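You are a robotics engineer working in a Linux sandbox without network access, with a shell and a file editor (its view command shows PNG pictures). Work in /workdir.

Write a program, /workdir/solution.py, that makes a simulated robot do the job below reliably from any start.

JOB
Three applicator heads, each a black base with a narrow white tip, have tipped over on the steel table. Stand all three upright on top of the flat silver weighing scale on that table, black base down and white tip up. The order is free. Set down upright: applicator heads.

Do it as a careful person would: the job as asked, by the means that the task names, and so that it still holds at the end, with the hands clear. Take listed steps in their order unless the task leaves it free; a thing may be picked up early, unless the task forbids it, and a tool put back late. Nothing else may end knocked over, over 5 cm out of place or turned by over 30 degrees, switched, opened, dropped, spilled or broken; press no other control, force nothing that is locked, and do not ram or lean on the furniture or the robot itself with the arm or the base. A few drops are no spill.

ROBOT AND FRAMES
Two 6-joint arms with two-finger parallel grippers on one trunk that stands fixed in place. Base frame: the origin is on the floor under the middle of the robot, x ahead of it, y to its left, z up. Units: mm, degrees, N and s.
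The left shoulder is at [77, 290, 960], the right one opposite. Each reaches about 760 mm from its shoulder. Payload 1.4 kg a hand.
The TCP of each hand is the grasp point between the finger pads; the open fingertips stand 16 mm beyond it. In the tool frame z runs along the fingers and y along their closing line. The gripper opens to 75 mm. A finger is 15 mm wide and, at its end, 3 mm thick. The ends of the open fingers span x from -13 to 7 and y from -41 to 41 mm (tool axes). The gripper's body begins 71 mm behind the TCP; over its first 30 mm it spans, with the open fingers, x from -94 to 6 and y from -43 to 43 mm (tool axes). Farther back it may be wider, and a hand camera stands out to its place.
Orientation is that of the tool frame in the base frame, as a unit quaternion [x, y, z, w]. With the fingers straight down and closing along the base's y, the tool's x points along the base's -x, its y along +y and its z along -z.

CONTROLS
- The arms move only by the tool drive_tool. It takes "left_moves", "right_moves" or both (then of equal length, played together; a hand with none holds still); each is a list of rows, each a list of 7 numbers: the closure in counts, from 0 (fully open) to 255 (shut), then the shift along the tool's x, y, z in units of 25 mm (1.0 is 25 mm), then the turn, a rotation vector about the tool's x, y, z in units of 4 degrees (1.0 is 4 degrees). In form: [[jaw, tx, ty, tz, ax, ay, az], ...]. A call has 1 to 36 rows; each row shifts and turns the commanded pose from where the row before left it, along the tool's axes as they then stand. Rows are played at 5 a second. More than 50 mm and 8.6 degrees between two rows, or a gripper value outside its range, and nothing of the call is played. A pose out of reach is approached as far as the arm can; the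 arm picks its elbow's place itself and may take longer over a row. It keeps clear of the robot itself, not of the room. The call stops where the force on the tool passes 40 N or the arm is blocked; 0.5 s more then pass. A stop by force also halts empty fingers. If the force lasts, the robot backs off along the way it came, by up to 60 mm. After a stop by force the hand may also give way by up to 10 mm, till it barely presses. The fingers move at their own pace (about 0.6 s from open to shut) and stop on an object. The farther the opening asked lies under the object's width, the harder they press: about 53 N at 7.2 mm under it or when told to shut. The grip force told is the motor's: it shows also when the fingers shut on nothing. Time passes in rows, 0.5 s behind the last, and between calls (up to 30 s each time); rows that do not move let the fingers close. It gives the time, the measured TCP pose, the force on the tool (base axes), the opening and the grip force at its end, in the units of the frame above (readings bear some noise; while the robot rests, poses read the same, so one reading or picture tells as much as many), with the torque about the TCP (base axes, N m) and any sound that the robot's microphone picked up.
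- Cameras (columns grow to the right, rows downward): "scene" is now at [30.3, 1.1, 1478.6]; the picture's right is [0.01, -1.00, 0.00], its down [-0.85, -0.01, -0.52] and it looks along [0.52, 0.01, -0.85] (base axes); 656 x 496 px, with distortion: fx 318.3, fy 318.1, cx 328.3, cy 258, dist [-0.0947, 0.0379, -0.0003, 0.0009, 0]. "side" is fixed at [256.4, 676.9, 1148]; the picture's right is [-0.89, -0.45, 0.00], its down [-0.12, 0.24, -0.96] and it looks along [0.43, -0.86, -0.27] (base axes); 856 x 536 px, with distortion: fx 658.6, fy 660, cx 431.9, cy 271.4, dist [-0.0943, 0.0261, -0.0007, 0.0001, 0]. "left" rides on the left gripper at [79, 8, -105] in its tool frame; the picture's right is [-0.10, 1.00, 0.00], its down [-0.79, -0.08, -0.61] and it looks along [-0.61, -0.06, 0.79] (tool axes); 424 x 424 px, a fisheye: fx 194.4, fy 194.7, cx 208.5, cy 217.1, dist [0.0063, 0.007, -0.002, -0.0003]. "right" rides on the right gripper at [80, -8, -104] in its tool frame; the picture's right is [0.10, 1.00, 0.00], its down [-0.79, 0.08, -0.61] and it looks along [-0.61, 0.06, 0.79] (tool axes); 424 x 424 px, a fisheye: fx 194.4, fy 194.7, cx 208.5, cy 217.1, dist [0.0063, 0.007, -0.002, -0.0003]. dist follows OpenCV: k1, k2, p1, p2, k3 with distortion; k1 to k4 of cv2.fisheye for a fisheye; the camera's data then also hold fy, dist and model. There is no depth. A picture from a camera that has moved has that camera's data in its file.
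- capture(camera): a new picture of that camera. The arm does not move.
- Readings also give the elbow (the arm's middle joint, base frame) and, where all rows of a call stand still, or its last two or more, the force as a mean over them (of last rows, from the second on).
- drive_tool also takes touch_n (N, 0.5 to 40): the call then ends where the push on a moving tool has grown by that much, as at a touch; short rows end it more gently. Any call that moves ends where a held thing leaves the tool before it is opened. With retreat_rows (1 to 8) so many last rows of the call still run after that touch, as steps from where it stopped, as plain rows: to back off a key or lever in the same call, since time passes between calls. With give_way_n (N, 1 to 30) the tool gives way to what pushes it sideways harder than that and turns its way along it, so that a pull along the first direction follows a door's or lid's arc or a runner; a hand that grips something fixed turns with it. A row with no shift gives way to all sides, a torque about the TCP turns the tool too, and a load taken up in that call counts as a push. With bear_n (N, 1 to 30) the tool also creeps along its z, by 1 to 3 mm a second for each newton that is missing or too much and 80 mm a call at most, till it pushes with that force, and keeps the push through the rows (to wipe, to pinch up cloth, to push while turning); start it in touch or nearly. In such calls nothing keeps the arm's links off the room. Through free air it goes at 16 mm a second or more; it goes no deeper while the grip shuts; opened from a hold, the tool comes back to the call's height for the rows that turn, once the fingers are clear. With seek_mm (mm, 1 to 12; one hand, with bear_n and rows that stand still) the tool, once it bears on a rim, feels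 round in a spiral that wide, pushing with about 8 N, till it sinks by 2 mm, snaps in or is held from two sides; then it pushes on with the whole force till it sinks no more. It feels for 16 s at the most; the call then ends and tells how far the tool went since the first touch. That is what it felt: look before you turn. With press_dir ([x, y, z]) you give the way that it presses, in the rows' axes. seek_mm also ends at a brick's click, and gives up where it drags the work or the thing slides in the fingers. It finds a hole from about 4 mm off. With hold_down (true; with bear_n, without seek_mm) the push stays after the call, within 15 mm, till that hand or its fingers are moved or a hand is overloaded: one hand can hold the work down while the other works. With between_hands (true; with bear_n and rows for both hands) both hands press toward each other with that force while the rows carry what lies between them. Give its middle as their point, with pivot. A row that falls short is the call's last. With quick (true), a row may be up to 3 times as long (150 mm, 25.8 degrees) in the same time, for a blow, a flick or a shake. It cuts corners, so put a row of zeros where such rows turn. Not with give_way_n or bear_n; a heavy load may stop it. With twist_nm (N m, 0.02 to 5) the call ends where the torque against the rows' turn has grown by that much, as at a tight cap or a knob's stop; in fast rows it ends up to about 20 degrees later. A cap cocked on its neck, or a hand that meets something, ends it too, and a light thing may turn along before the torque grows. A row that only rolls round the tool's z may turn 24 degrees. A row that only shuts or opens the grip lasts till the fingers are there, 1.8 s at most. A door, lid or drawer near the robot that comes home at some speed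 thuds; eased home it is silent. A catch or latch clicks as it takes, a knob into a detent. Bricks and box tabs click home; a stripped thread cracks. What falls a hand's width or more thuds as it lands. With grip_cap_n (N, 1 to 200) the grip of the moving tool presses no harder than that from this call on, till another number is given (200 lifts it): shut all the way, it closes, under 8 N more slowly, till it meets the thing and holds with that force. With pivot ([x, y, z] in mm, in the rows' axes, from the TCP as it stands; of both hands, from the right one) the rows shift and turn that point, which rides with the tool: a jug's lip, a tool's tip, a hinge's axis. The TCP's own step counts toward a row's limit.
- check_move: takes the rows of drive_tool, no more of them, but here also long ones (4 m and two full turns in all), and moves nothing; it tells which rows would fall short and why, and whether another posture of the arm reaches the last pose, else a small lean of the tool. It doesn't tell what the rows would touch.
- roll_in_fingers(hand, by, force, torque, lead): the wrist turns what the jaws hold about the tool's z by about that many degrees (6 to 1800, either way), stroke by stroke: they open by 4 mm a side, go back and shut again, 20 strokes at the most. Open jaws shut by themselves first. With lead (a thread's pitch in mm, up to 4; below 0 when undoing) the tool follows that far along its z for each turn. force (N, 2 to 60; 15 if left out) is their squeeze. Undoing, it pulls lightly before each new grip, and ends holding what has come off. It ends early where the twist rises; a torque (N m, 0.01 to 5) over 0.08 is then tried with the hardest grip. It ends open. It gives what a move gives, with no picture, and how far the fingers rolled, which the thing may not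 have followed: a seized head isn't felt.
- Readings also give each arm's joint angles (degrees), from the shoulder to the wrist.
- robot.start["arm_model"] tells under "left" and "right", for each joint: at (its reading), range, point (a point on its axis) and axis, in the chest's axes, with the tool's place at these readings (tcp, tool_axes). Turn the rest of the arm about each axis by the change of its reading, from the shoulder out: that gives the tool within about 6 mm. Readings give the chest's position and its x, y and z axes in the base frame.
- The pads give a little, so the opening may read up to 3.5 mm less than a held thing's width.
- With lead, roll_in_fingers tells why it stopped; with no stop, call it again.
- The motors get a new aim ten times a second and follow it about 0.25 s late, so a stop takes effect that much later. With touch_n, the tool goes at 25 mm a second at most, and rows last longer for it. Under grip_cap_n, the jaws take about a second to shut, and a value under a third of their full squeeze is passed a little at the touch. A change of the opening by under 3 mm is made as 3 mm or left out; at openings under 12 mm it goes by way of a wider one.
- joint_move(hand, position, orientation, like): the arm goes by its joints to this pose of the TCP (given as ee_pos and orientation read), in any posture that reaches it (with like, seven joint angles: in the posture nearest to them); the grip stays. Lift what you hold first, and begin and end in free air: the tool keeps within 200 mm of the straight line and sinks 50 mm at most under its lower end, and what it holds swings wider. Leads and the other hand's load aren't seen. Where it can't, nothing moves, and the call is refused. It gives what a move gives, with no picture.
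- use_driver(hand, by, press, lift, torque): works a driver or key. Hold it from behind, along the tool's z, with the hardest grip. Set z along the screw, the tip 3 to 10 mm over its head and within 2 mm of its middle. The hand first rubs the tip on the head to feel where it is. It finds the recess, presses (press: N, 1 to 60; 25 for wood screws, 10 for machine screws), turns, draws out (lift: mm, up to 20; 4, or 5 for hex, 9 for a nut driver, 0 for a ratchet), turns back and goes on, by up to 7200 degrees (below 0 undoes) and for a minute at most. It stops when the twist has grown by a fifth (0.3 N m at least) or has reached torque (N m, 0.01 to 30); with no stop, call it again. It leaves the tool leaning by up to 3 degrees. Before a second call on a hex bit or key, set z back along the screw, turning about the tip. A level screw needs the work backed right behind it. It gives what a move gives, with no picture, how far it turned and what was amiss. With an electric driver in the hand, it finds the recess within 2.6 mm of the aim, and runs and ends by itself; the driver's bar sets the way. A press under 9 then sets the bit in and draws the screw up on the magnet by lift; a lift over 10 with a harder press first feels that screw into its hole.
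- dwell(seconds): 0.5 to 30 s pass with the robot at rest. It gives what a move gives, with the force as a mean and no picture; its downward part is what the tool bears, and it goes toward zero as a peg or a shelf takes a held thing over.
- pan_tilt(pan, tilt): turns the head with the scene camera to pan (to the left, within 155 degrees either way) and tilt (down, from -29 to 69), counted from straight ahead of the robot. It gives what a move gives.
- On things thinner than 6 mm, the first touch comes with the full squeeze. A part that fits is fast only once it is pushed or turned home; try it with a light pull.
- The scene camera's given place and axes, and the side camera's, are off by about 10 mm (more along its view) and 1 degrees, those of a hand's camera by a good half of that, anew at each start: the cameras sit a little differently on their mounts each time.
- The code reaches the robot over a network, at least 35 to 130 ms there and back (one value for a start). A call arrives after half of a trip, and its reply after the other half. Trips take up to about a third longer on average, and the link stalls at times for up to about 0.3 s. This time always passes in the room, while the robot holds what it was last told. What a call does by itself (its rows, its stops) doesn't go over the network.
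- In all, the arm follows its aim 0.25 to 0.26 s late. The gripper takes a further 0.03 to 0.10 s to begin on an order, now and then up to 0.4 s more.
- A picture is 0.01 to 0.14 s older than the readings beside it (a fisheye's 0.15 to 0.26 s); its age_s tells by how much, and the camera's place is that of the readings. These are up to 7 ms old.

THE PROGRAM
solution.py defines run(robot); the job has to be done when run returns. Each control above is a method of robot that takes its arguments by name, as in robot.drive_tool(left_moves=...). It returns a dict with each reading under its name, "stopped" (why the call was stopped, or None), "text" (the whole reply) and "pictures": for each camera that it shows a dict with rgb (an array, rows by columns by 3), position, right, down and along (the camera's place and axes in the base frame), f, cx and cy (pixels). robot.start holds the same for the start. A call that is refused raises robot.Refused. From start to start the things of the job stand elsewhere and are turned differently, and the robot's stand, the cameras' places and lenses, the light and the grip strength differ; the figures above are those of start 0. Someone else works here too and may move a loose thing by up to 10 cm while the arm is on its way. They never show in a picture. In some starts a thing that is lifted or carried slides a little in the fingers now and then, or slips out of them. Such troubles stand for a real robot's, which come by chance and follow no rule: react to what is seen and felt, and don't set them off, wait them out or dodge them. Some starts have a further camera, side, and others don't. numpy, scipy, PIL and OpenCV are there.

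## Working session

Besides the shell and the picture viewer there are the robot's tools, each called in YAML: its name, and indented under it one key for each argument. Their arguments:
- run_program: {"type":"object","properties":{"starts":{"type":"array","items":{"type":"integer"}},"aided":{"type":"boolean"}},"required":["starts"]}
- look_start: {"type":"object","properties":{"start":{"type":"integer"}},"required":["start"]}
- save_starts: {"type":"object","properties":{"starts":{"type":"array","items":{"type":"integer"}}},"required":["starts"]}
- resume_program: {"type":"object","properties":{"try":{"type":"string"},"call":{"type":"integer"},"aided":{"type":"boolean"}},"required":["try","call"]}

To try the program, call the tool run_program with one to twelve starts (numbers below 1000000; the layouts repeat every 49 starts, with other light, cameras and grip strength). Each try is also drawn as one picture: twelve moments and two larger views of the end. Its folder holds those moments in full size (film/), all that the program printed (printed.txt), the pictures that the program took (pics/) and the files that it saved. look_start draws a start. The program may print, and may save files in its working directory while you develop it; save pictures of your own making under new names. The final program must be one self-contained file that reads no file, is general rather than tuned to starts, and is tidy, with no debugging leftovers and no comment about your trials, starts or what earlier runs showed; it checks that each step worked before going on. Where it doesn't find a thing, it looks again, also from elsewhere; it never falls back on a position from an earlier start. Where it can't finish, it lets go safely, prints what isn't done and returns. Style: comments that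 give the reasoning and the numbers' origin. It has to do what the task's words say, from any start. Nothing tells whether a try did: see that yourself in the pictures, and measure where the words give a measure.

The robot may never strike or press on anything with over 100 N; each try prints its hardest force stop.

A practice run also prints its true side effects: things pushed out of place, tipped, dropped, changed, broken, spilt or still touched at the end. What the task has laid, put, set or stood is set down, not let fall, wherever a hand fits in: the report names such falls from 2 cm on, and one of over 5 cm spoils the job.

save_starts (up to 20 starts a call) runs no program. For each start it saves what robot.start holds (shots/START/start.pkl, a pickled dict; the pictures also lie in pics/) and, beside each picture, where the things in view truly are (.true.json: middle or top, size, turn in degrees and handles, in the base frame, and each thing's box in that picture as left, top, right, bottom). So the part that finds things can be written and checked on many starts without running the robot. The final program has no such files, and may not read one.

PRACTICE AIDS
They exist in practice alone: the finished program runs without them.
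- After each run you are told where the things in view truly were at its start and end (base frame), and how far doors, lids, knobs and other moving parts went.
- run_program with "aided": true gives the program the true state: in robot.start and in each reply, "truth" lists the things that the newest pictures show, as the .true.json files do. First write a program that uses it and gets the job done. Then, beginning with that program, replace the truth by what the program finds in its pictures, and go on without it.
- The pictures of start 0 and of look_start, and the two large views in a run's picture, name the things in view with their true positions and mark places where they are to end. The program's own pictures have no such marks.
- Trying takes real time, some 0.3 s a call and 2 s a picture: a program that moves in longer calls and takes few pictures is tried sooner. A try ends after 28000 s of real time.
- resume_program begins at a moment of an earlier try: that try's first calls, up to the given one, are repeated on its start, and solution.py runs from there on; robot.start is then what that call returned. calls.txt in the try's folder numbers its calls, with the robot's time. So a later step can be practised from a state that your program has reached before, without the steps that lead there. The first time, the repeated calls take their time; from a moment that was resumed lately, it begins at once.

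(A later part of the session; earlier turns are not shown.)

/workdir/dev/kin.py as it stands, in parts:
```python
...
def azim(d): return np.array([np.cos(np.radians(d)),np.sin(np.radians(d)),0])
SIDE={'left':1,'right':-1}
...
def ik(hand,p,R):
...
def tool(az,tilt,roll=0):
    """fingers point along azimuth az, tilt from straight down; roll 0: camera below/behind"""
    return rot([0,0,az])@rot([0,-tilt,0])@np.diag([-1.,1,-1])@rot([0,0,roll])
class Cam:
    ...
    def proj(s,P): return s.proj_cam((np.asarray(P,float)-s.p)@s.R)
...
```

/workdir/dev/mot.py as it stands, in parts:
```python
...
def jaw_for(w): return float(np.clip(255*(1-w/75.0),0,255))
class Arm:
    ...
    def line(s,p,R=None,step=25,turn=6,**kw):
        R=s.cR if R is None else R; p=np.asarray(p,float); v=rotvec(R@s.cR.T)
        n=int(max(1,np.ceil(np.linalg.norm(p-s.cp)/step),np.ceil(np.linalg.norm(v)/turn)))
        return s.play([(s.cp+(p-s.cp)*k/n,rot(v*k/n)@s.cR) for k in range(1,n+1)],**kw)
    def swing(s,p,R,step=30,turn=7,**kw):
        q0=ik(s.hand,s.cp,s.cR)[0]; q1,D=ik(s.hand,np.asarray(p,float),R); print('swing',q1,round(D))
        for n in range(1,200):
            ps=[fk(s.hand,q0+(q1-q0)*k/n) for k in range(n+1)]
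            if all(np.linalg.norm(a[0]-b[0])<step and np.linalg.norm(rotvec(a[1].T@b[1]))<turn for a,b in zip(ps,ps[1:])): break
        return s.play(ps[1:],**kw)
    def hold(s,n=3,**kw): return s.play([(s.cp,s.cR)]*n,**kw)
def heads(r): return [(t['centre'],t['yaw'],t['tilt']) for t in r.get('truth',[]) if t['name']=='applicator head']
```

run_program:
  starts: [0]
  aided: true

```text
start 0: the program ran to its end; ended at 46 s after 41 calls; force stops 0; side effects: none; picture: runs/004_start0/film.png
truly, at the start (base frame, mm): applicator head middle [600.0, -132.0, 807.0], turned 0.0 degrees; parts scale middle [613.0, 34.0, 809.0], turned 98.0 degrees; applicator head middle [630.0, 188.0, 807.0], turned 0.0 degrees; applicator head middle [700.0, -132.0, 807.0], turned 0.0 degrees; parts scale tare button middle [690.0, 101.0, 819.0], slid to -0.0 (shut 0.0, open 2.0)
truly, at the end (base frame, mm): applicator head middle [558.0, -157.0, 807.0], turned 3.0 degrees; parts scale middle [613.0, 34.0, 809.0], turned 98.0 degrees; applicator head middle [630.0, 188.0, 807.0], turned 0.0 degrees; applicator head middle [700.0, -132.0, 807.0], turned 0.0 degrees; parts scale tare button middle [690.0, 101.0, 819.0], slid to -0.0 (shut 0.0, open 2.0); batch card middle [900.0, -150.0, 800.0], turned 0.0 degrees; rubber stamp middle [860.0, 20.0, 839.0], turned 0.0 degrees; empty tray middle [706.0, -480.0, 807.0], turned -90.0 degrees; spray bottle middle [946.0, 20.0, 935.0], turned -90.0 degrees; ink pad middle [860.0, 180.0, 808.0], turned 0.0 degrees
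truly, parts that move: parts scale tare button slides from 0 (shut) to 2 (open) mm: -0 at the start, -0 to -0 on the way, -0 at the end; spray bottle trigger turns from 0 (shut) to 20 (open) degrees: -0 at the start, -0 to -0 on the way, -0 at the end
1.9 -0.3  8.7] [ 0.2 -0.6  0.2] F [3.  1.5 2.1] w 75.0 0.1  []
   tip [ 599.1 -132.2  858.8]
z835       t=24.5 cmd [ 595.1 -132.   852.4] err [0.7 0.6 7.7] [ 0.1 -0.4  0.4] F [-6.8 -2.3  1.5] w 75.0 0.1  []
   tip [ 597.9 -131.3  842.8]
z825       t=25.6 cmd [ 595.1 -132.   842.4] err [1.7 0.  8.7] [ 0.1 -0.5  0.3] F [0.2 0.5 1.2] w 75.0 0.1  []
   tip [ 598.9 -132.   833.8]
z820       t=26.4 cmd [ 595.1 -132.   837.4] err [1.8 0.1 8.3] [ 0.1 -0.5  0.3] F [1.2 0.2 1.7] w 75.0 0.2  []
   tip [ 599.  -131.9  828.4]
z815       t=27.3 cmd [ 595.1 -132.   832.4] err [2.2 0.5 8.7] [ 0.2 -0.5  0.3] F [5.1 1.4 1.8] w 75.0 0.0  []
   tip [ 599.4 -131.4  823.8]
z810       t=28.1 cmd [ 595.1 -132.   827.4] err [2.1 0.5 9.1] [ 0.2 -0.6  0.3] F [0.3 0.7 2.6] w 75.0 0.1  []
   tip [ 599.3 -131.4  819.2]
z805       t=29.1 cmd [ 595.1 -132.   822.4] err [2.2 0.5 9.1] [ 0.2 -0.5  0.3] F [0.2 0.3 1.9] w 75.0 0.0  []
   tip [ 599.4 -131.4  814.2]
z800       t=29.9 cmd [ 595.1 -132.   817.4] err [2.6 0.6 9.1] [ 0.1 -0.5  0.3] F [-0.4 -0.3  1.5] w 75.0 0.0  []
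   tip [ 599.8 -131.4  809.2]
z795       t=30.8 cmd [ 595.1 -132.   812.4] err [2.9 1.  8.7] [ 0.1 -0.5  0.3] F [-2.8 -0.8  2.5] w 75.0 0.2  []
   tip [ 600.1 -131.   803.8]
z790       t=31.6 cmd [ 595.1 -132.   807.4] err [ 3.5  1.2 12.4] [ 0.2 -0.7  0.2] F [3.7 2.1 5.2] w 74.9 0.0  []
   tip [ 600.8 -130.7  802.5]
up         t=32.9 cmd [ 595.1 -132.   819.4] err [3.4 1.  1.1] [ 0.2 -0.6  0.2] F [-0.4  0.2  0.8] w 75.0 0.0  []
shut       t=37.3 cmd [ 595.1 -132.   819.4] err [2.3 1.  0.4] [ 0.1 -0.5  0. ] F [-2.2 -0.8  0.4] w 44.2 10.7  []
[([600.0, -133.0, 808.0], 0.0, 96), ([630.0, 188.0, 807.0], 0.0, 99), ([700.0, -132.0, 807.0], 0.0, 99)]
lift       t=39.0 cmd [ 595.1 -132.   869.4] err [ -2.7  -1.1 -12. ] [-0.5  1.2 -0. ] F [-3.5 -1.2 -2.6] w 44.2 10.4  []
[([595.0, -135.0, 845.0], 0.0, 96), ([630.0, 188.0, 807.0], 0.0, 99), ([700.0, -132.0, 807.0], 0.0, 99)]
over       t=41.0 cmd [ 555.1 -152.   869.4] err [-1.   0.6 -5.3] [-0.5  0.9 -0. ] F [ 9.9  4.4 -0.2] w 44.2 11.2  []
down       t=42.6 cmd [ 555.1 -152.   819.4] err [1.5 1.6 6.9] [ 0.  -0.6 -0.1] F [0.8 0.2 1.1] w 44.2 11.1  []
open       t=44.2 cmd [ 555.1 -152.   819.4] err [2.1 1.  7. ] [ 0.  -0.7 -0.1] F [-0.2  0.5  0.4] w 75.0 0.0  []
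lift       t=46.0 cmd [ 555.1 -152.   879.4] err [-2.8 -1.  -9.9] [-0.4  0.9 -0.1] F [-5.8 -0.7 -2.9] w 75.0 0.1  []
[([558.0, -157.0, 807.0], 3.0, 99), ([630.0, 188.0, 807.0], 0.0, 99), ([700.0, -132.0, 807.0], 0.0, 99)]
```

```bash
cd /workdir; ls runs/004_start0 runs/004_start0/pics | tr '\n' ' '; head -c 5000 runs/004_start0/printed.txt; head -5 runs/004_start0/calls.txt | cut -c1-200
```

```text
runs/004_start0: calls.txt film film.png pics printed.txt solution.py  runs/004_start0/pics: 000_left.json 000_left.png 000_right.json 000_right.png 000_scene.json 000_scene.png 000_side.json 000_side.png 005_scene.json 005_scene.png 006_right.json 006_right.png 008_right.json 008_right.png 010_right.json 010_right.png 017_right.json 017_right.png 018_side.json 018_side.png 019_scene.json 019_scene.png 022_right.json 022_right.png 028_right.json 028_right.png 033_right.json 033_right.png 034_side.json 034_side.png 038_right.json 038_right.png 041_right.json 041_right.png 042_side.json 042_side.png 048_right.json 048_right.png swing [-34.    5.1  94.8  80.1  90.  -34. ] 393
park       t=3.2 cmd [ 260.  465. 1000.] err [0.7 2.2 0. ] [0.5 0.5 0.3] F [ 2.1  0.9 -0.2] w 75.0 0.0  []
t: 3.2
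left_ee_pos: [260.7, 467.2, 1000.0]
left_orientation: [-0.003, 1.0, 0.004, -0.004]
left_contact_force: [2.1, 0.9, -0.2]
left_moment: [0.13, 0.0, 0.09]
left_grip_width: 75.0
left_finger_force: 0.0
left_joint angles: [-34.0, 5.5, 0.0, 94.4, 80.3, 90.6, -33.7]
left_elbow: [98.0, 324.9, 1223.0]
right_ee_pos: [300.2, -142.2, 981.7]
right_orientation: [-0.002, 1.0, 0.005, -0.001]
right_contact_force: [0.3, 0.0, -0.2]
right_moment: [0.0, -0.02, 0.0]
right_grip_width: 75.0
right_finger_force: 0.1
right_joint angles: [28.8, 11.5, 0.0, 91.6, 76.8, 89.5, 28.6]
right_elbow: [122.9, -265.2, 1219.1]
left joints allow a turn about the tool's z of: [80.0, -160.0]
chest position: [-0.1, -0.1, 960.0]
chest axes: [[1.0, 0.0, 0.0], [0.0, 1.0, 0.0], [0.0, 0.0, 1.0]]
head pan, tilt: [0.8, 58.4]
dict_keys(['stopped', 'text', 't', 'left_ee_pos', 'left_orientation', 'left_contact_force', 'left_moment', 'left_grip_width', 'left_finger_force', 'left_joint angles', 'left_elbow', 'right_ee_pos', 'right_orientation', 'right_contact_force', 'right_moment', 'right_grip_width', 'right_finger_force', 'right_joint angles', 'right_elbow', "left joints allow a turn about the tool's z of", 'chest position', 'chest axes', 'head pan, tilt', 'truth', 'pictures'])
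swing [-34.    5.1  94.8  80.1  90.  -34. ] 393
park       t=6.3 cmd [ 260. -465. 1000.] err [ 1.1 -2.3  0.4] [-0.5  0.5 -0.3] F [ 5.3 -2.6  3.1] w 75.0 0.1  []
taken
dict_keys(['stopped', 'text', 'taken', 'truth', 'pictures'])
[{'name': 'applicator head', 'centre': [600.0, -132.0, 807.0], 'size': [31.0, 18.0, 44.0], 'yaw': 0.0, 'tilt': 99, 'foot_top_z': [795.0, 819.0]}, {'name': 'parts scale', 'centre': [613.0, 34.0, 809.0], 'size': [170.0, 220.0, 18.0], 'yaw': 98.0, 'tilt': 0, 'foot_top_z': [800.0, 818.0]}, {'name': 'applicator head', 'centre': [630.0, 188.0, 807.0], 'size': [31.0, 18.0, 44.0], 'yaw': 0.0, 'tilt': 99, 'foot_top_z': [795.0, 819.0]}, {'name': 'applicator head', 'centre': [700.0, -132.0, 807.0], 'size': [31.0, 18.0, 44.0], 'yaw': 0.0, 'tilt': 99, 'foot_top_z': [795.0, 819.0]}]
shut       t=9.8 cmd [ 260. -465. 1000.] err [ 0.4 -1.1  0.1] [-0.3  0.2 -0. ] F [ 2.5 -2.   0.7] w 0.0 37.2  []
40         t=11.9 cmd [ 260. -465. 1000.] err [ 0.2 -0.5  0.2] [-0.3  0.3 -0. ] F [ 0.3 -0.3 -0.6] w 40.0 0.1  []
open       t=13.9 cmd [ 260. -465. 1000.] err [ 0.3 -0.5  0.2] [-0.3  0.3 -0. ] F [ 2.9 -1.2  0.4] w 75.0 0.1  []
swing [18.9 53.1 48.5 49.8 99.3 16.5] 493
over       t=19.2 cmd [ 595.1 -132.   897.4] err [-0.7 -0.8  4.1] [ 0.1 -0.1  0.3] F [-10.6  -4.8  -2.9] w 75.0 0.1  []
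hold       t=20.4 cmd [ 595.1 -132.   897.4] err [-0.6 -1.   4.3] [ 0.1 -0.1  0.3] F [-4.6 -1.9 -0.5] w 75.0 0.1  []
hold       t=21.6 cmd [ 595.1 -132.   897.4] err [-0.6 -1.   4.3] [ 0.1 -0.1  0.3] F [-4.3 -1.3 -1. ] w 75.0 0.0  []
z850       t=23.4 cmd [ 595.1 -132.   867.4] err [ 1.9 -0.3  8.7] [ 0.2 -0.6  0.2] F [3.  1.5 2.1] w 75.0 0.1  []
   tip [ 599.1 -132.2  858.8]
z835       t=24.5 cmd [ 595.1 -132.   852.4] err [0.7 0.6 7.7] [ 0.1 -0.4  0.4] F [-6.8 -2.3  1.5] w 75.0 0.1  []
   tip [ 597.9 -131.3  842.8]
z825       t=25.6 cmd [ 595.1 -132.   842.4] err [1.7 0.  8.7] [ 0.1 -0.5  0.3] F [0.2 0.5 1.2] w 75.0 0.1  []
   tip [ 598.9 -132.   833.8]
z820       t=26.4 cmd [ 595.1 -132.   837.4] err [1.8 0.1 8.3] [ 0.1 -0.5  0.3] F [1.2 0.2 1.7] w 75.0 0.2  []
   tip [ 599.  -131.9  828.4]
z815       t=27.3 cmd [ 595.1 -132.   832.4] err [2.2 0.5 8.7] [ 0.2 -0.5  0.3] F [5.1 1.4 1.8] w 75.0 0.0  []
   tip [ 599.4 -131.4  823.8]
z810       t=28.1 cmd [ 595.1 -132.   827.4] err [2.1 0.5 9.1] [ 0.2 -0.6  0.3] F [0.3 0.7 2.6] w 75.0 0.1  []
   tip [ 599.3 -131.4  819.2]
z805       t=29.1 cmd [ 595.1 -132.   822.4] err [2.2 0.5 9.1] [ 0.2 -0.5  0.3] F [0.2 0.3 1.9] w 75.0 0.0  []
   tip [ 599.4 -131.4  814.2]
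z800       t=29.9 cmd [ 595.1 -132.   817.4] err [2.6 0.6 9.1] [ 0.1 -0.5  0.3] F [-0.4 -0.3  1.5] w 75.0 0.0  []
   tip [ 599.8 -131.4  809.2]
z795       t=30.8 cmd [ 595.1 -132.   812.4] err [2.9 1.  8.7] [ 0.1 -0.5  0.3] F [-2.8 -0.8  2.5] w 75.0 0.2  []
   tip [ 600.1 -131.   803.8]
z790       t=31.6 cmd [ 595.1 -132.   807.4] err [ 3.5  1.2 12.4] [ 0.2 -0.7  0.2] F [3.7 2.1 5.2] w 74.9 0.0  []
   tip [ 600.8 -130.7  802.5]
up         t=32.9 cmd [ 595.1 -132.   819.4] err [3.4 1.  1.1] [ 0.2 -0.6  0.2] F [-0.4  0.2  0.8] w 75.0 0.0  []
shut       t=37.3 cmd [ 595.1 -132.   819.4] err [2.3 1.  0.4] [ 0.1 -0.5  0. ] F [-2.2 -0.8  0.4] w 44.2 10.7  []
[([600.0, -133.0, 808.0], 0.0, 96), ([630.0, 188.0, 807.0], 0.0, 99), ([700.0, -132.0, 807.0], 0.0, 99)]
lift       t=39.0 cmd [ 595.1 -132.   869.4] err [ -2.7  -1.1 -12. ] [-0.5  1.2 -0. ] F [-3.5 -1.2 -2.6] w 44.2 10.4  []
[([595.0, -135.0, 845.0], 0.0, 96), ([630.0, 188.0, 807.0], 0.0, 99), ([700.0, -132.0, 807.0], 0.0, 99)]
over       t=41.0 cmd [ 555.1 -152.   869.4] err [-1.   0.6 -5.3] [-01 3.2 s drive_tool
2 6.3 s drive_tool
3 7.5 s pan_tilt
4 7.6 s capture
5 7.7 s capture
```

```bash
cd /workdir/dev; cat > mont.py <<'E'
import sys, cv2, numpy as np
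# usage: mont.py out cols scale x0,y0,x1,y1|- files...
out,cols,sc,crop=sys.argv[1],int(sys.argv[2]),float(sys.argv[3]),sys.argv[4]
ims=[]
for f in sys.argv[5:]:
    a=cv2.imread(f)
    if crop!='-':
        x0,y0,x1,y1=map(int,crop.split(',')); a=a[y0:y1,x0:x1]
    a=cv2.resize(a,None,fx=sc,fy=sc,interpolation=cv2.INTER_CUBIC if sc>1 else cv2.INTER_AREA)
    cv2.putText(a,f.split('/')[-3][-7:]+' '+f.split('/')[-1][:-4],(3,12),0,0.45,(0,255,255)); ims.append(a)
h=max(a.shape[0] for a in ims); w=max(a.shape[1] for a in ims)
ims=[cv2.copyMakeBorder(a,0,h-a.shape[0],0,w-a.shape[1],cv2.BORDER_CONSTANT) for a in ims]
while len(ims)%cols: ims.append(np.zeros_like(ims[0]))
cv2.imwrite(out,np.vstack([np.hstack(ims[i:i+cols]) for i in range(0,len(ims),cols)]))
E
P=../runs/004_start0/pics; python3 mont.py /tmp/m.png 3 1.6 60,60,370,340 $P/00[68]_right.png $P/0[1-4]*_right.png; python3 mont.py /tmp/m2.png 3 2 380,130,640,400 $P/0[1-4]*_side.png
```

```text
(no output)
```

View /tmp/m.png

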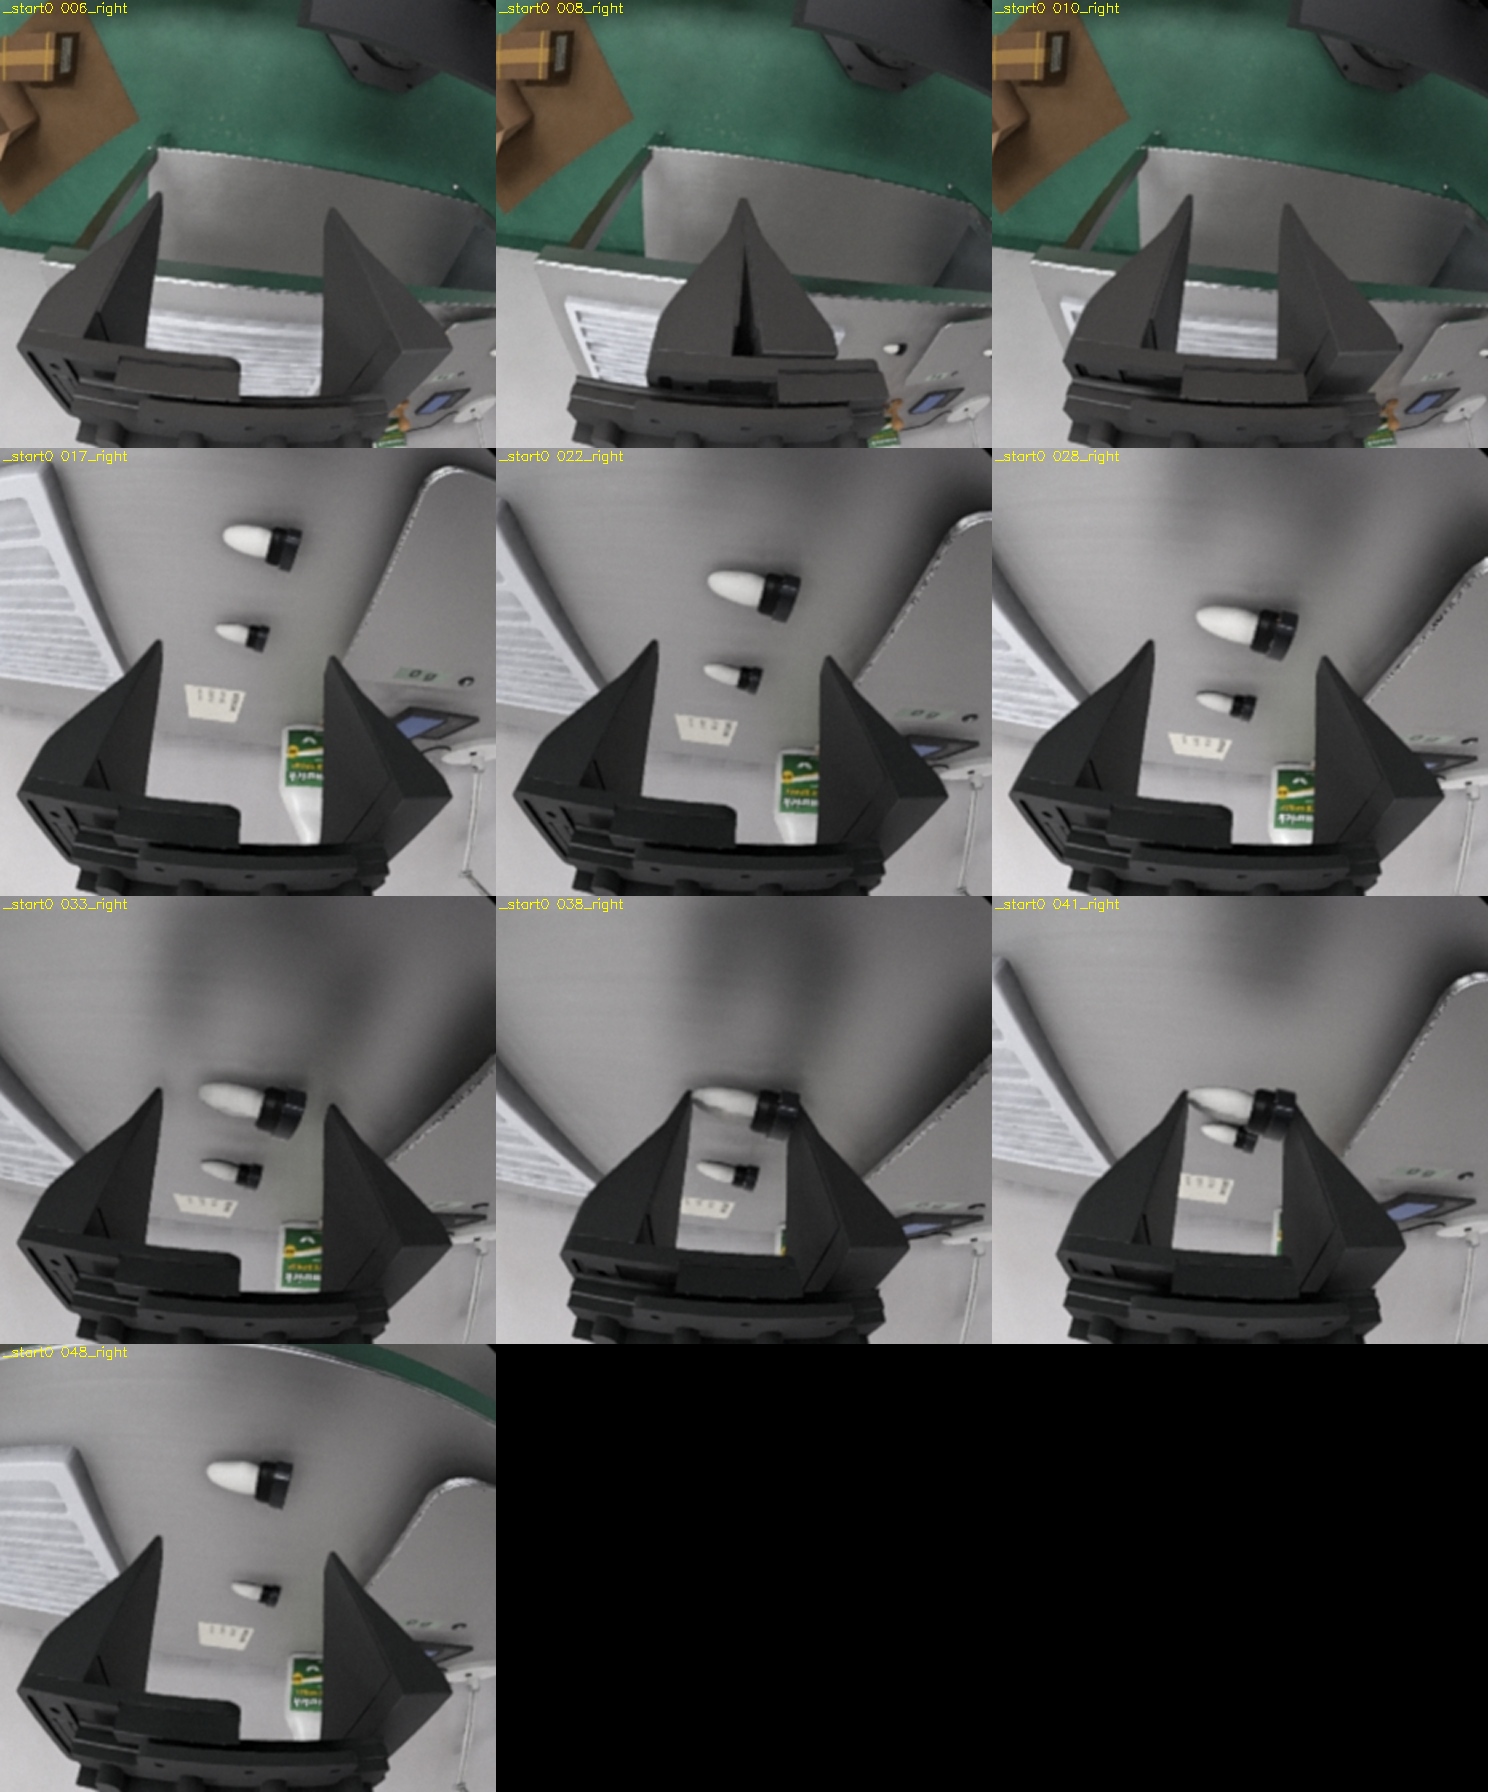

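View /tmp/m2.png

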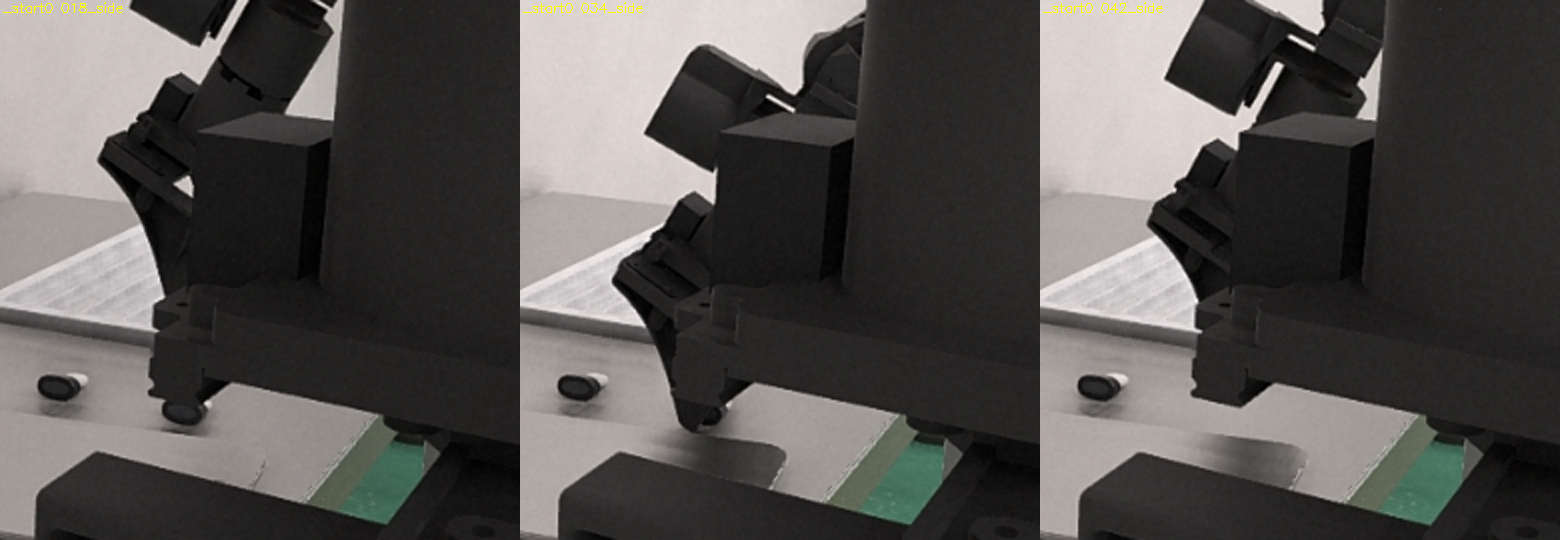

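```bash
cd /workdir/dev; cat > /tmp/b.py <<'E'
import sys; sys.path.insert(0,'/workdir/dev')
from kin import *
import pickle, json
# pick side views that look along the closing line, rectify onto the near finger's plane
L=[]
for i in range(50):
    s=pickle.load(open(f'/workdir/shots/{i}/start.pkl','rb')); c=Cam(s['pictures']['side'])
    for h in SIDE:
        p=np.array(s[h+'_ee_pos']); R=Rot.from_quat(s[h+'_orientation']).as_matrix()
        v=(c.p-p)@R; uv=c.proj(np.array([p+R@[100,0,-100],p+R@[-100,0,-200],p+R@[0,0,20]]))
        if (uv>0).all() and (uv<[856,536]).all(): L.append((np.hypot(v[0],v[2]+40)/abs(v[1]),np.linalg.norm(v),i,h))
L.sort(); print(L[:8])
out=[]
for _,_,i,h in L[:2]:
    s=pickle.load(open(f'/workdir/shots/{i}/start.pkl','rb')); c=Cam(s['pictures']['side'])
    p=np.array(s[h+'_ee_pos']); R=Rot.from_quat(s[h+'_orientation']).as_matrix(); v=(c.p-p)@R; print(v)
    k=2.6; X,Z=np.meshgrid(np.arange(-150,120,1/k),np.arange(-260,40,1/k))
    P=p+np.stack([X,np.zeros_like(X)+np.sign(v[1])*20,Z],-1)@R.T
    uv=c.proj(P).astype(np.float32); im=cv2.remap(c.rgb[...,::-1],uv[...,0],uv[...,1],cv2.INTER_CUBIC)
    im=(255*(im/255.)**0.6).astype(np.uint8)
    for x in range(-140,120,20): cv2.putText(im,str(x),(int((x+150)*k)-10,12),0,0.35,(0,0,255))
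    for z in range(-240,40,20): cv2.putText(im,str(z),(0,int((z+260)*k)+3),0,0.35,(0,0,255))
    for x in range(-140,120,20):
        for z in range(-240,40,20): cv2.circle(im,(int((x+150)*k),int((z+260)*k)),1,(0,0,255),-1)
    out.append(im)
cv2.imwrite('/tmp/m.png',np.hstack(out))
E
python3 /tmp/b.py
```

```text
[(np.float64(0.15217127994830765), np.float64(836.9633862959599), 0, 'right'), (np.float64(0.16257524877936794), np.float64(1210.7752309987188), 13, 'right'), (np.float64(0.19347285382605814), np.float64(1138.3051304461387), 24, 'right'), (np.float64(0.2198462442168515), np.float64(1208.8577956070765), 5, 'right'), (np.float64(0.2231575957541088), np.float64(812.8532770432804), 38, 'left'), (np.float64(0.22853557589333592), np.float64(850.0383403117769), 8, 'left'), (np.float64(0.2494886830873623), np.float64(1200.6326707199005), 29, 'right'), (np.float64(0.2582733501598572), np.float64(1194.877274032777), 18, 'right')]
[  40.94433267  820.89126466 -158.01519934]
[-160.47049776 1190.89297152 -148.32332833]
```

View /tmp/m.png

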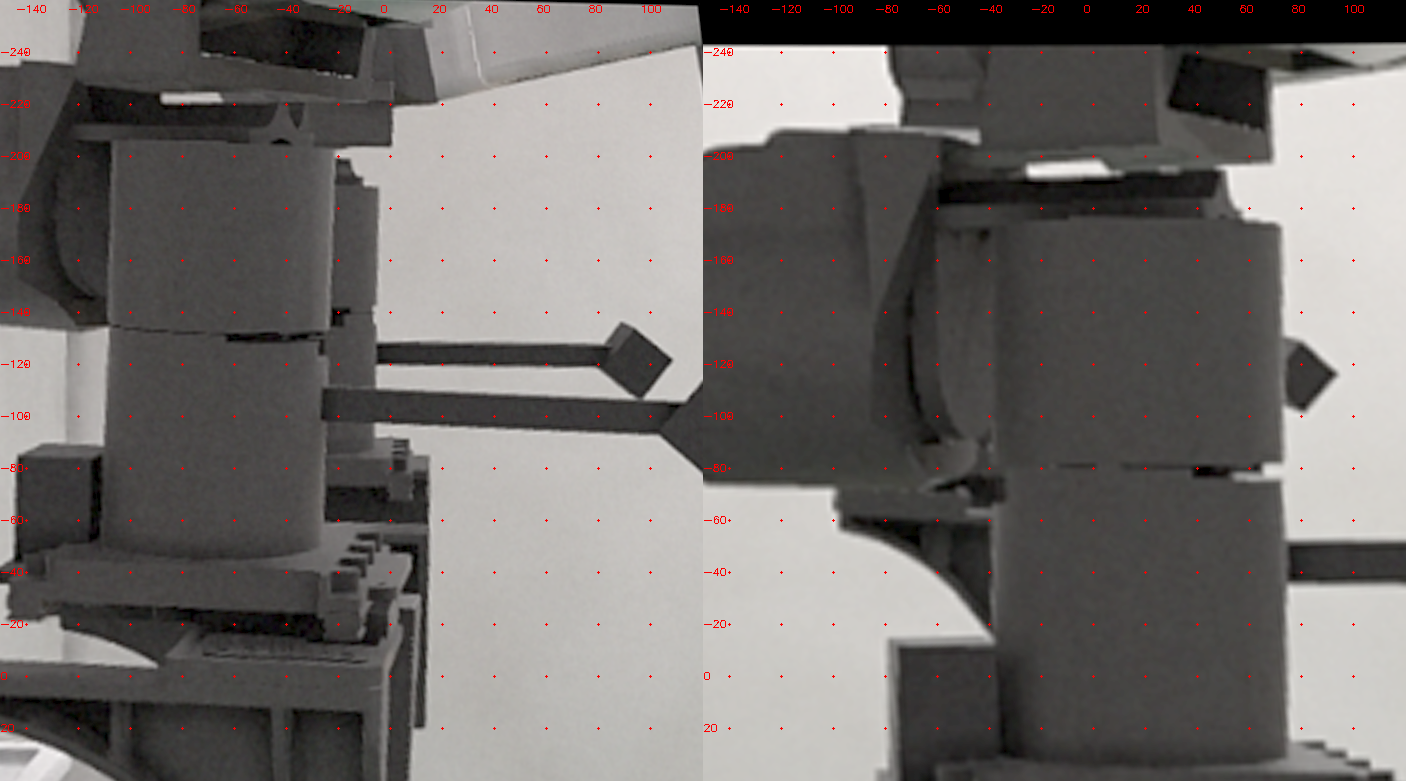

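```bash
cd /workdir/dev; sed -i "s/in L\[:2\]:/in [(0,0,38,'left'),(0,0,0,'left')]:/" /tmp/b.py; python3 /tmp/b.py | tail -2
```

```text
[-129.64393123 -786.66589684 -158.36561445]
[  47.21393887  534.4707775  -170.29865523]
```

View /tmp/m.png

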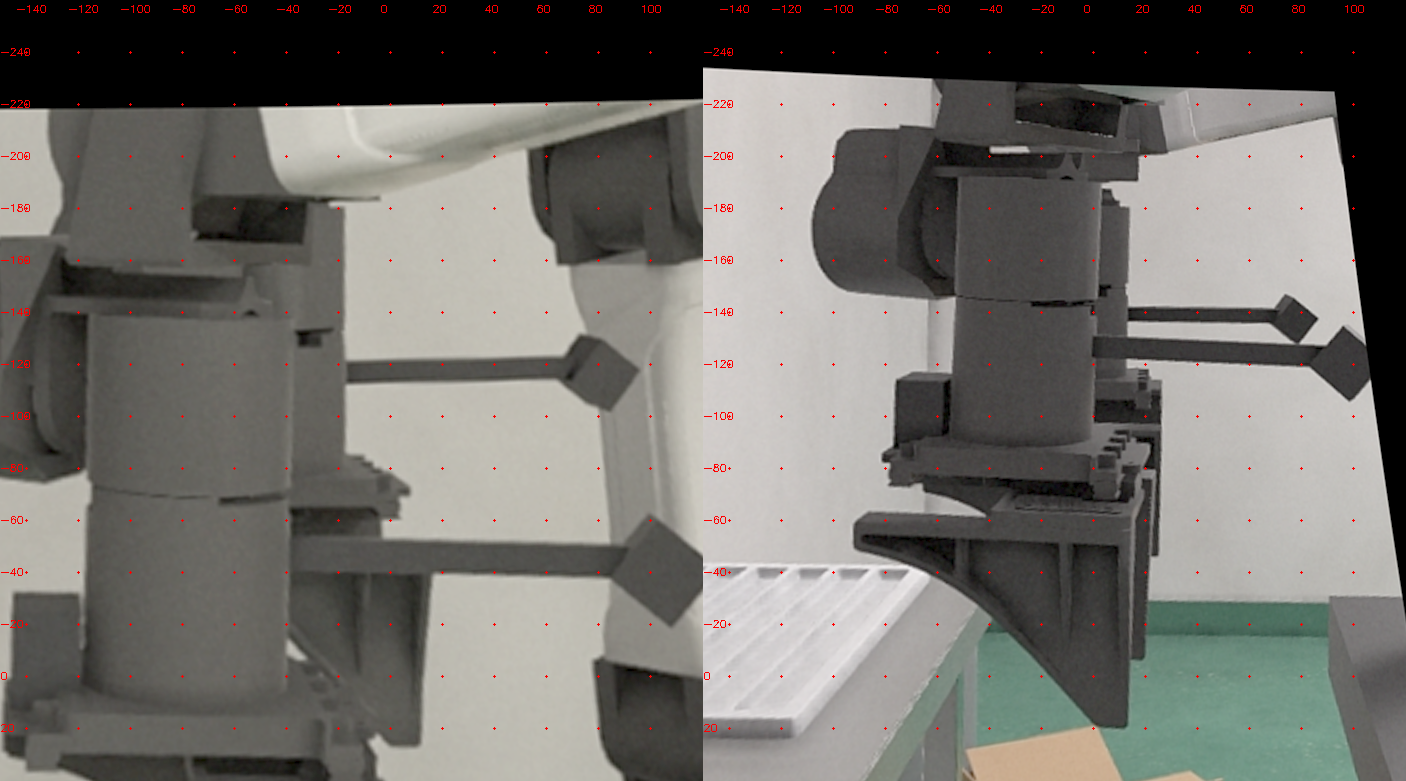

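```bash
cd /workdir/dev; cat >> mot.py <<'E'
LOG=[]
def logq(A,tag=''):
    qc=ik(A.hand,A.cp,A.cR)[0]; qm=ik(A.hand,A.p,A.R)[0]; LOG.append((tag,qc,qm,A.F)); print('      q',qc,'lag',np.array2string(qm-qc,precision=2))
def snap(robot,A,cam=None):
    r=robot.capture(camera=cam or A.hand); SN.append(dict(cam=cam or A.hand,pic=r['pictures'][cam or A.hand],p=A.p,R=A.R,w=A.w,truth=r.get('truth')))
    import pickle; pickle.dump(SN,open('snaps.pkl','wb')); return r
SN=[]
def settle(A,p,R=None,n=3,**kw):
    R=A.cR if R is None else R
    for _ in range(n):
        e=p-A.p
        if np.linalg.norm(e)<1: break
        A.line(A.cp+e,step=8,tag='settle'); logq(A)
E
cat > e2.py <<'E'
def run(robot):
    L,A=Arm(robot,'left'),Arm(robot,'right')
    C1=np.array([-5,0,16.]); C2=np.array([7,0,16.])
    # close-ups
    for az,t,d,z in ((0,25,70,830),(0,45,70,840),(35,40,60,835),(-25,45,50,835),(70,35,40,835)):
        R=tool(az,t); A.swing(np.array([600,-132,z+45])+d*azim(az)*0.6-R@C2,R,tag='over'); logq(A)
        A.line(A.cp-[0,0,45],step=12,tag='down'); logq(A); snap(robot,A)
        A.line(A.cp+[0,0,45],step=12,tag='up'); logq(A)
    R=tool(88,35,180)
    tgt=np.array([600,-132+22-4-9.8,800.])-R@C1
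    A.swing(tgt+[0,0,70],R,jaw=jaw_for(55),tag='over'); logq(A); snap(robot,A)
    for dv in ([3,0,0],[3,0,0],[3,0,0],[3,0,0],[-3,0,0],[-3,0,0],[-3,0,0],[-3,0,0],[0,3,0],[0,3,0],[0,-3,0],[0,-3,0]):
        A.line(A.cp+dv,tag='jog'); logq(A)
    A.line(tgt+[0,0,35],step=10,tag='down'); logq(A); snap(robot,A)
    A.line(A.cp+(tgt+[0,0,22]-A.p),step=8,tag='down'); logq(A); snap(robot,A)
    A.line(A.cp+(tgt+[0,0,8]-A.p),step=8,tag='down'); logq(A); snap(robot,A)
    for k in range(5):
        e=tgt-A.p; A.line(A.cp+[e[0],e[1],-3],tag='touch'); logq(A); print('   C1',A.p+A.R@C1)
    snap(robot,A); snap(robot,A,'side')
    A.line(A.cp+[0,0,8],tag='ease'); logq(A)
    A.hold(7,jaw=255,grip_cap_n=15,tag='shut'); print(heads(snap(robot,A)))
    A.line(A.cp+[0,0,80],step=12,tag='lift'); logq(A); print(heads(snap(robot,A)))
    R=tool(15,57); spot=np.array([560,0,818+4.])-R@C2
    A.swing(spot+[0,0,70],R,tag='turn'); logq(A); print(heads(snap(robot,A)))
    A.line(spot+[0,0,25],step=10,tag='down'); logq(A); print(heads(snap(robot,A)))
    A.line(A.cp+(spot+[0,0,8]-A.p),step=8,tag='down'); logq(A)
    for k in range(5):
        A.line(A.cp+[0,0,-3],tag='touch'); logq(A); print('   C2',A.p+A.R@C2)
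    print(heads(snap(robot,A))); snap(robot,A,'side')
    A.line(A.cp+[0,0,8],tag='ease'); logq(A)
    A.hold(4,jaw=jaw_for(50),tag='open'); print(heads(snap(robot,A)))
    A.line(A.cp-A.cR[:,2]*40+[0,0,20],step=10,tag='back'); print(heads(snap(robot,A)))
    A.line(A.cp-A.cR[:,2]*40+[0,0,20],step=10,tag='back'); print(heads(snap(robot,A)))
    A.swing([260,-465,1000],tool(0,0),tag='park'); snap(robot,A,'scene')
E
cat kin.py mot.py e2.py > ../solution.py
```

```text
(no output)
```

run_program:
  starts: [0]
  aided: true

```text
start 0: the program ran to its end; ended at 84 s after 73 calls; force stops 0; side effects: none; picture: runs/005_start0/film.png
truly, at the start (base frame, mm): applicator head middle [600.0, -132.0, 807.0], turned 0.0 degrees; parts scale middle [613.0, 34.0, 809.0], turned 98.0 degrees; applicator head middle [630.0, 188.0, 807.0], turned 0.0 degrees; applicator head middle [700.0, -132.0, 807.0], turned 0.0 degrees; parts scale tare button middle [690.0, 101.0, 819.0], slid to -0.0 (shut 0.0, open 2.0)
truly, at the end (base frame, mm): applicator head middle [554.0, -9.0, 822.0], turned 102.0 degrees; parts scale middle [676.0, 30.0, 809.0], turned 100.0 degrees; applicator head middle [630.0, 188.0, 807.0], turned 0.0 degrees; applicator head middle [700.0, -132.0, 807.0], turned 0.0 degrees
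truly, parts that move: parts scale tare button slides from 0 (shut) to 2 (open) mm: -0 at the start, -0 to -0 on the way, -0 at the end; spray bottle trigger turns from 0 (shut) to 20 (open) degrees: -0 at the start, -0 to -0 on the way, -0 at the end

down       t=67.4 cmd [560.2  -4.1 843.1] err [-13.8  -0.8  -4.5] [-0.3  0.2 -0.6] F [-5.1 -2.7  1.3] w 30.4 11.9  []
      q [ 34.4  43.1  94.3 -12.9 106.2  10.8] lag [ 1.06 -1.44  3.62 -1.63  1.44  0.91]
touch      t=68.3 cmd [560.2  -4.1 840.1] err [-12.4  -0.2  -2.1] [ 0.1 -0.2 -0.7] F [-1.9 -0.8  1.7] w 30.4 11.1  []
      q [ 34.4  43.5  94.4 -13.4 106.2  10.8] lag [ 1.02 -1.54  3.55 -1.95  1.43  1.  ]
   C2 [557.2  -1.9 823.5]
touch      t=69.1 cmd [560.2  -4.1 837.1] err [-12.3   0.3  -1.9] [ 0.1 -0.2 -0.7] F [-1.6 -1.1  1.3] w 30.4 11.4  []
      q [ 34.4  43.9  94.5 -13.9 106.2  10.8] lag [ 1.06 -1.48  3.41 -1.85  1.47  1.03]
   C2 [557.3  -1.4 820.7]
touch      t=69.9 cmd [560.2  -4.1 834.1] err [-12.3   0.5  -2.2] [ 0.1 -0.2 -0.7] F [-2.2 -1.2  2.6] w 30.4 11.9  []
      q [ 34.4  44.2  94.7 -14.4 106.2  10.8] lag [ 1.08 -1.41  3.37 -1.89  1.49  1.04]
   C2 [557.3  -1.2 817.4]
touch      t=70.8 cmd [560.2  -4.1 831.1] err [-10.9   0.3  -1.1] [ 0.2 -0.3 -0.6] F [-1.9  0.   2.2] w 30.4 12.3  []
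      q [ 34.4  44.6  94.8 -14.9 106.2  10.8] lag [ 0.95 -1.39  3.21 -1.96  1.31  0.94]
   C2 [558.7  -1.4 815.5]
touch      t=71.6 cmd [560.2  -4.1 828.1] err [-10.8   0.6  -1.3] [ 0.1 -0.4 -0.7] F [-2.1 -0.7  2. ] w 30.4 11.4  []
      q [ 34.4  45.   94.9 -15.3 106.2  10.8] lag [ 1.01 -1.29  3.07 -1.88  1.46  0.93]
   C2 [558.8  -1.1 812.3]
[([557.0, -1.0, 829.0], 105.0, 11), ([630.0, 188.0, 807.0], 0.0, 99), ([700.0, -132.0, 807.0], 0.0, 99)]
ease       t=72.7 cmd [560.2  -4.1 836.1] err [-12.   -0.2  -9.6] [-0.1 -0.1 -0.7] F [ 0.6  1.1 -1.5] w 30.4 11.5  []
      q [ 34.4  44.   94.6 -14.  106.2  10.8] lag [ 1.   -0.44  3.48 -2.79  1.42  0.91]
open       t=74.4 cmd [560.2  -4.1 836.1] err [-11.7  -0.2  -9.3] [-0.3 -0.1 -0.5] F [ 1.8  1.7 -1.7] w 50.4 0.1  []
[([554.0, -9.0, 822.0], 102.0, 0), ([630.0, 188.0, 807.0], 0.0, 99), ([700.0, -132.0, 807.0], 0.0, 99)]
back       t=76.4 cmd [527.8 -12.8 877.9] err [-8.8  0.1 -9. ] [-0.3 -0.1  0. ] F [ 5.3  4.1 -2. ] w 50.4 0.1  []
[([554.0, -9.0, 822.0], 102.0, 0), ([630.0, 188.0, 807.0], 0.0, 99), ([700.0, -132.0, 807.0], 0.0, 99)]
back       t=78.3 cmd [495.4 -21.4 919.6] err [-8.2  1.5 -8.3] [-0.2 -0.3  0.1] F [ 3.   2.  -1.1] w 50.4 0.1  []
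[([554.0, -9.0, 822.0], 102.0, 0), ([630.0, 188.0, 807.0], 0.0, 99), ([700.0, -132.0, 807.0], 0.0, 99)]
swing [-34.    5.1  94.8  80.1  90.  -34. ] 393
park       t=83.8 cmd [ 260. -465. 1000.] err [-15.2   1.2  -9.2] [-0.1  0.6 -0.3] F [ 2.1 -0.6 -1.1] w 50.4 0.0  []
```

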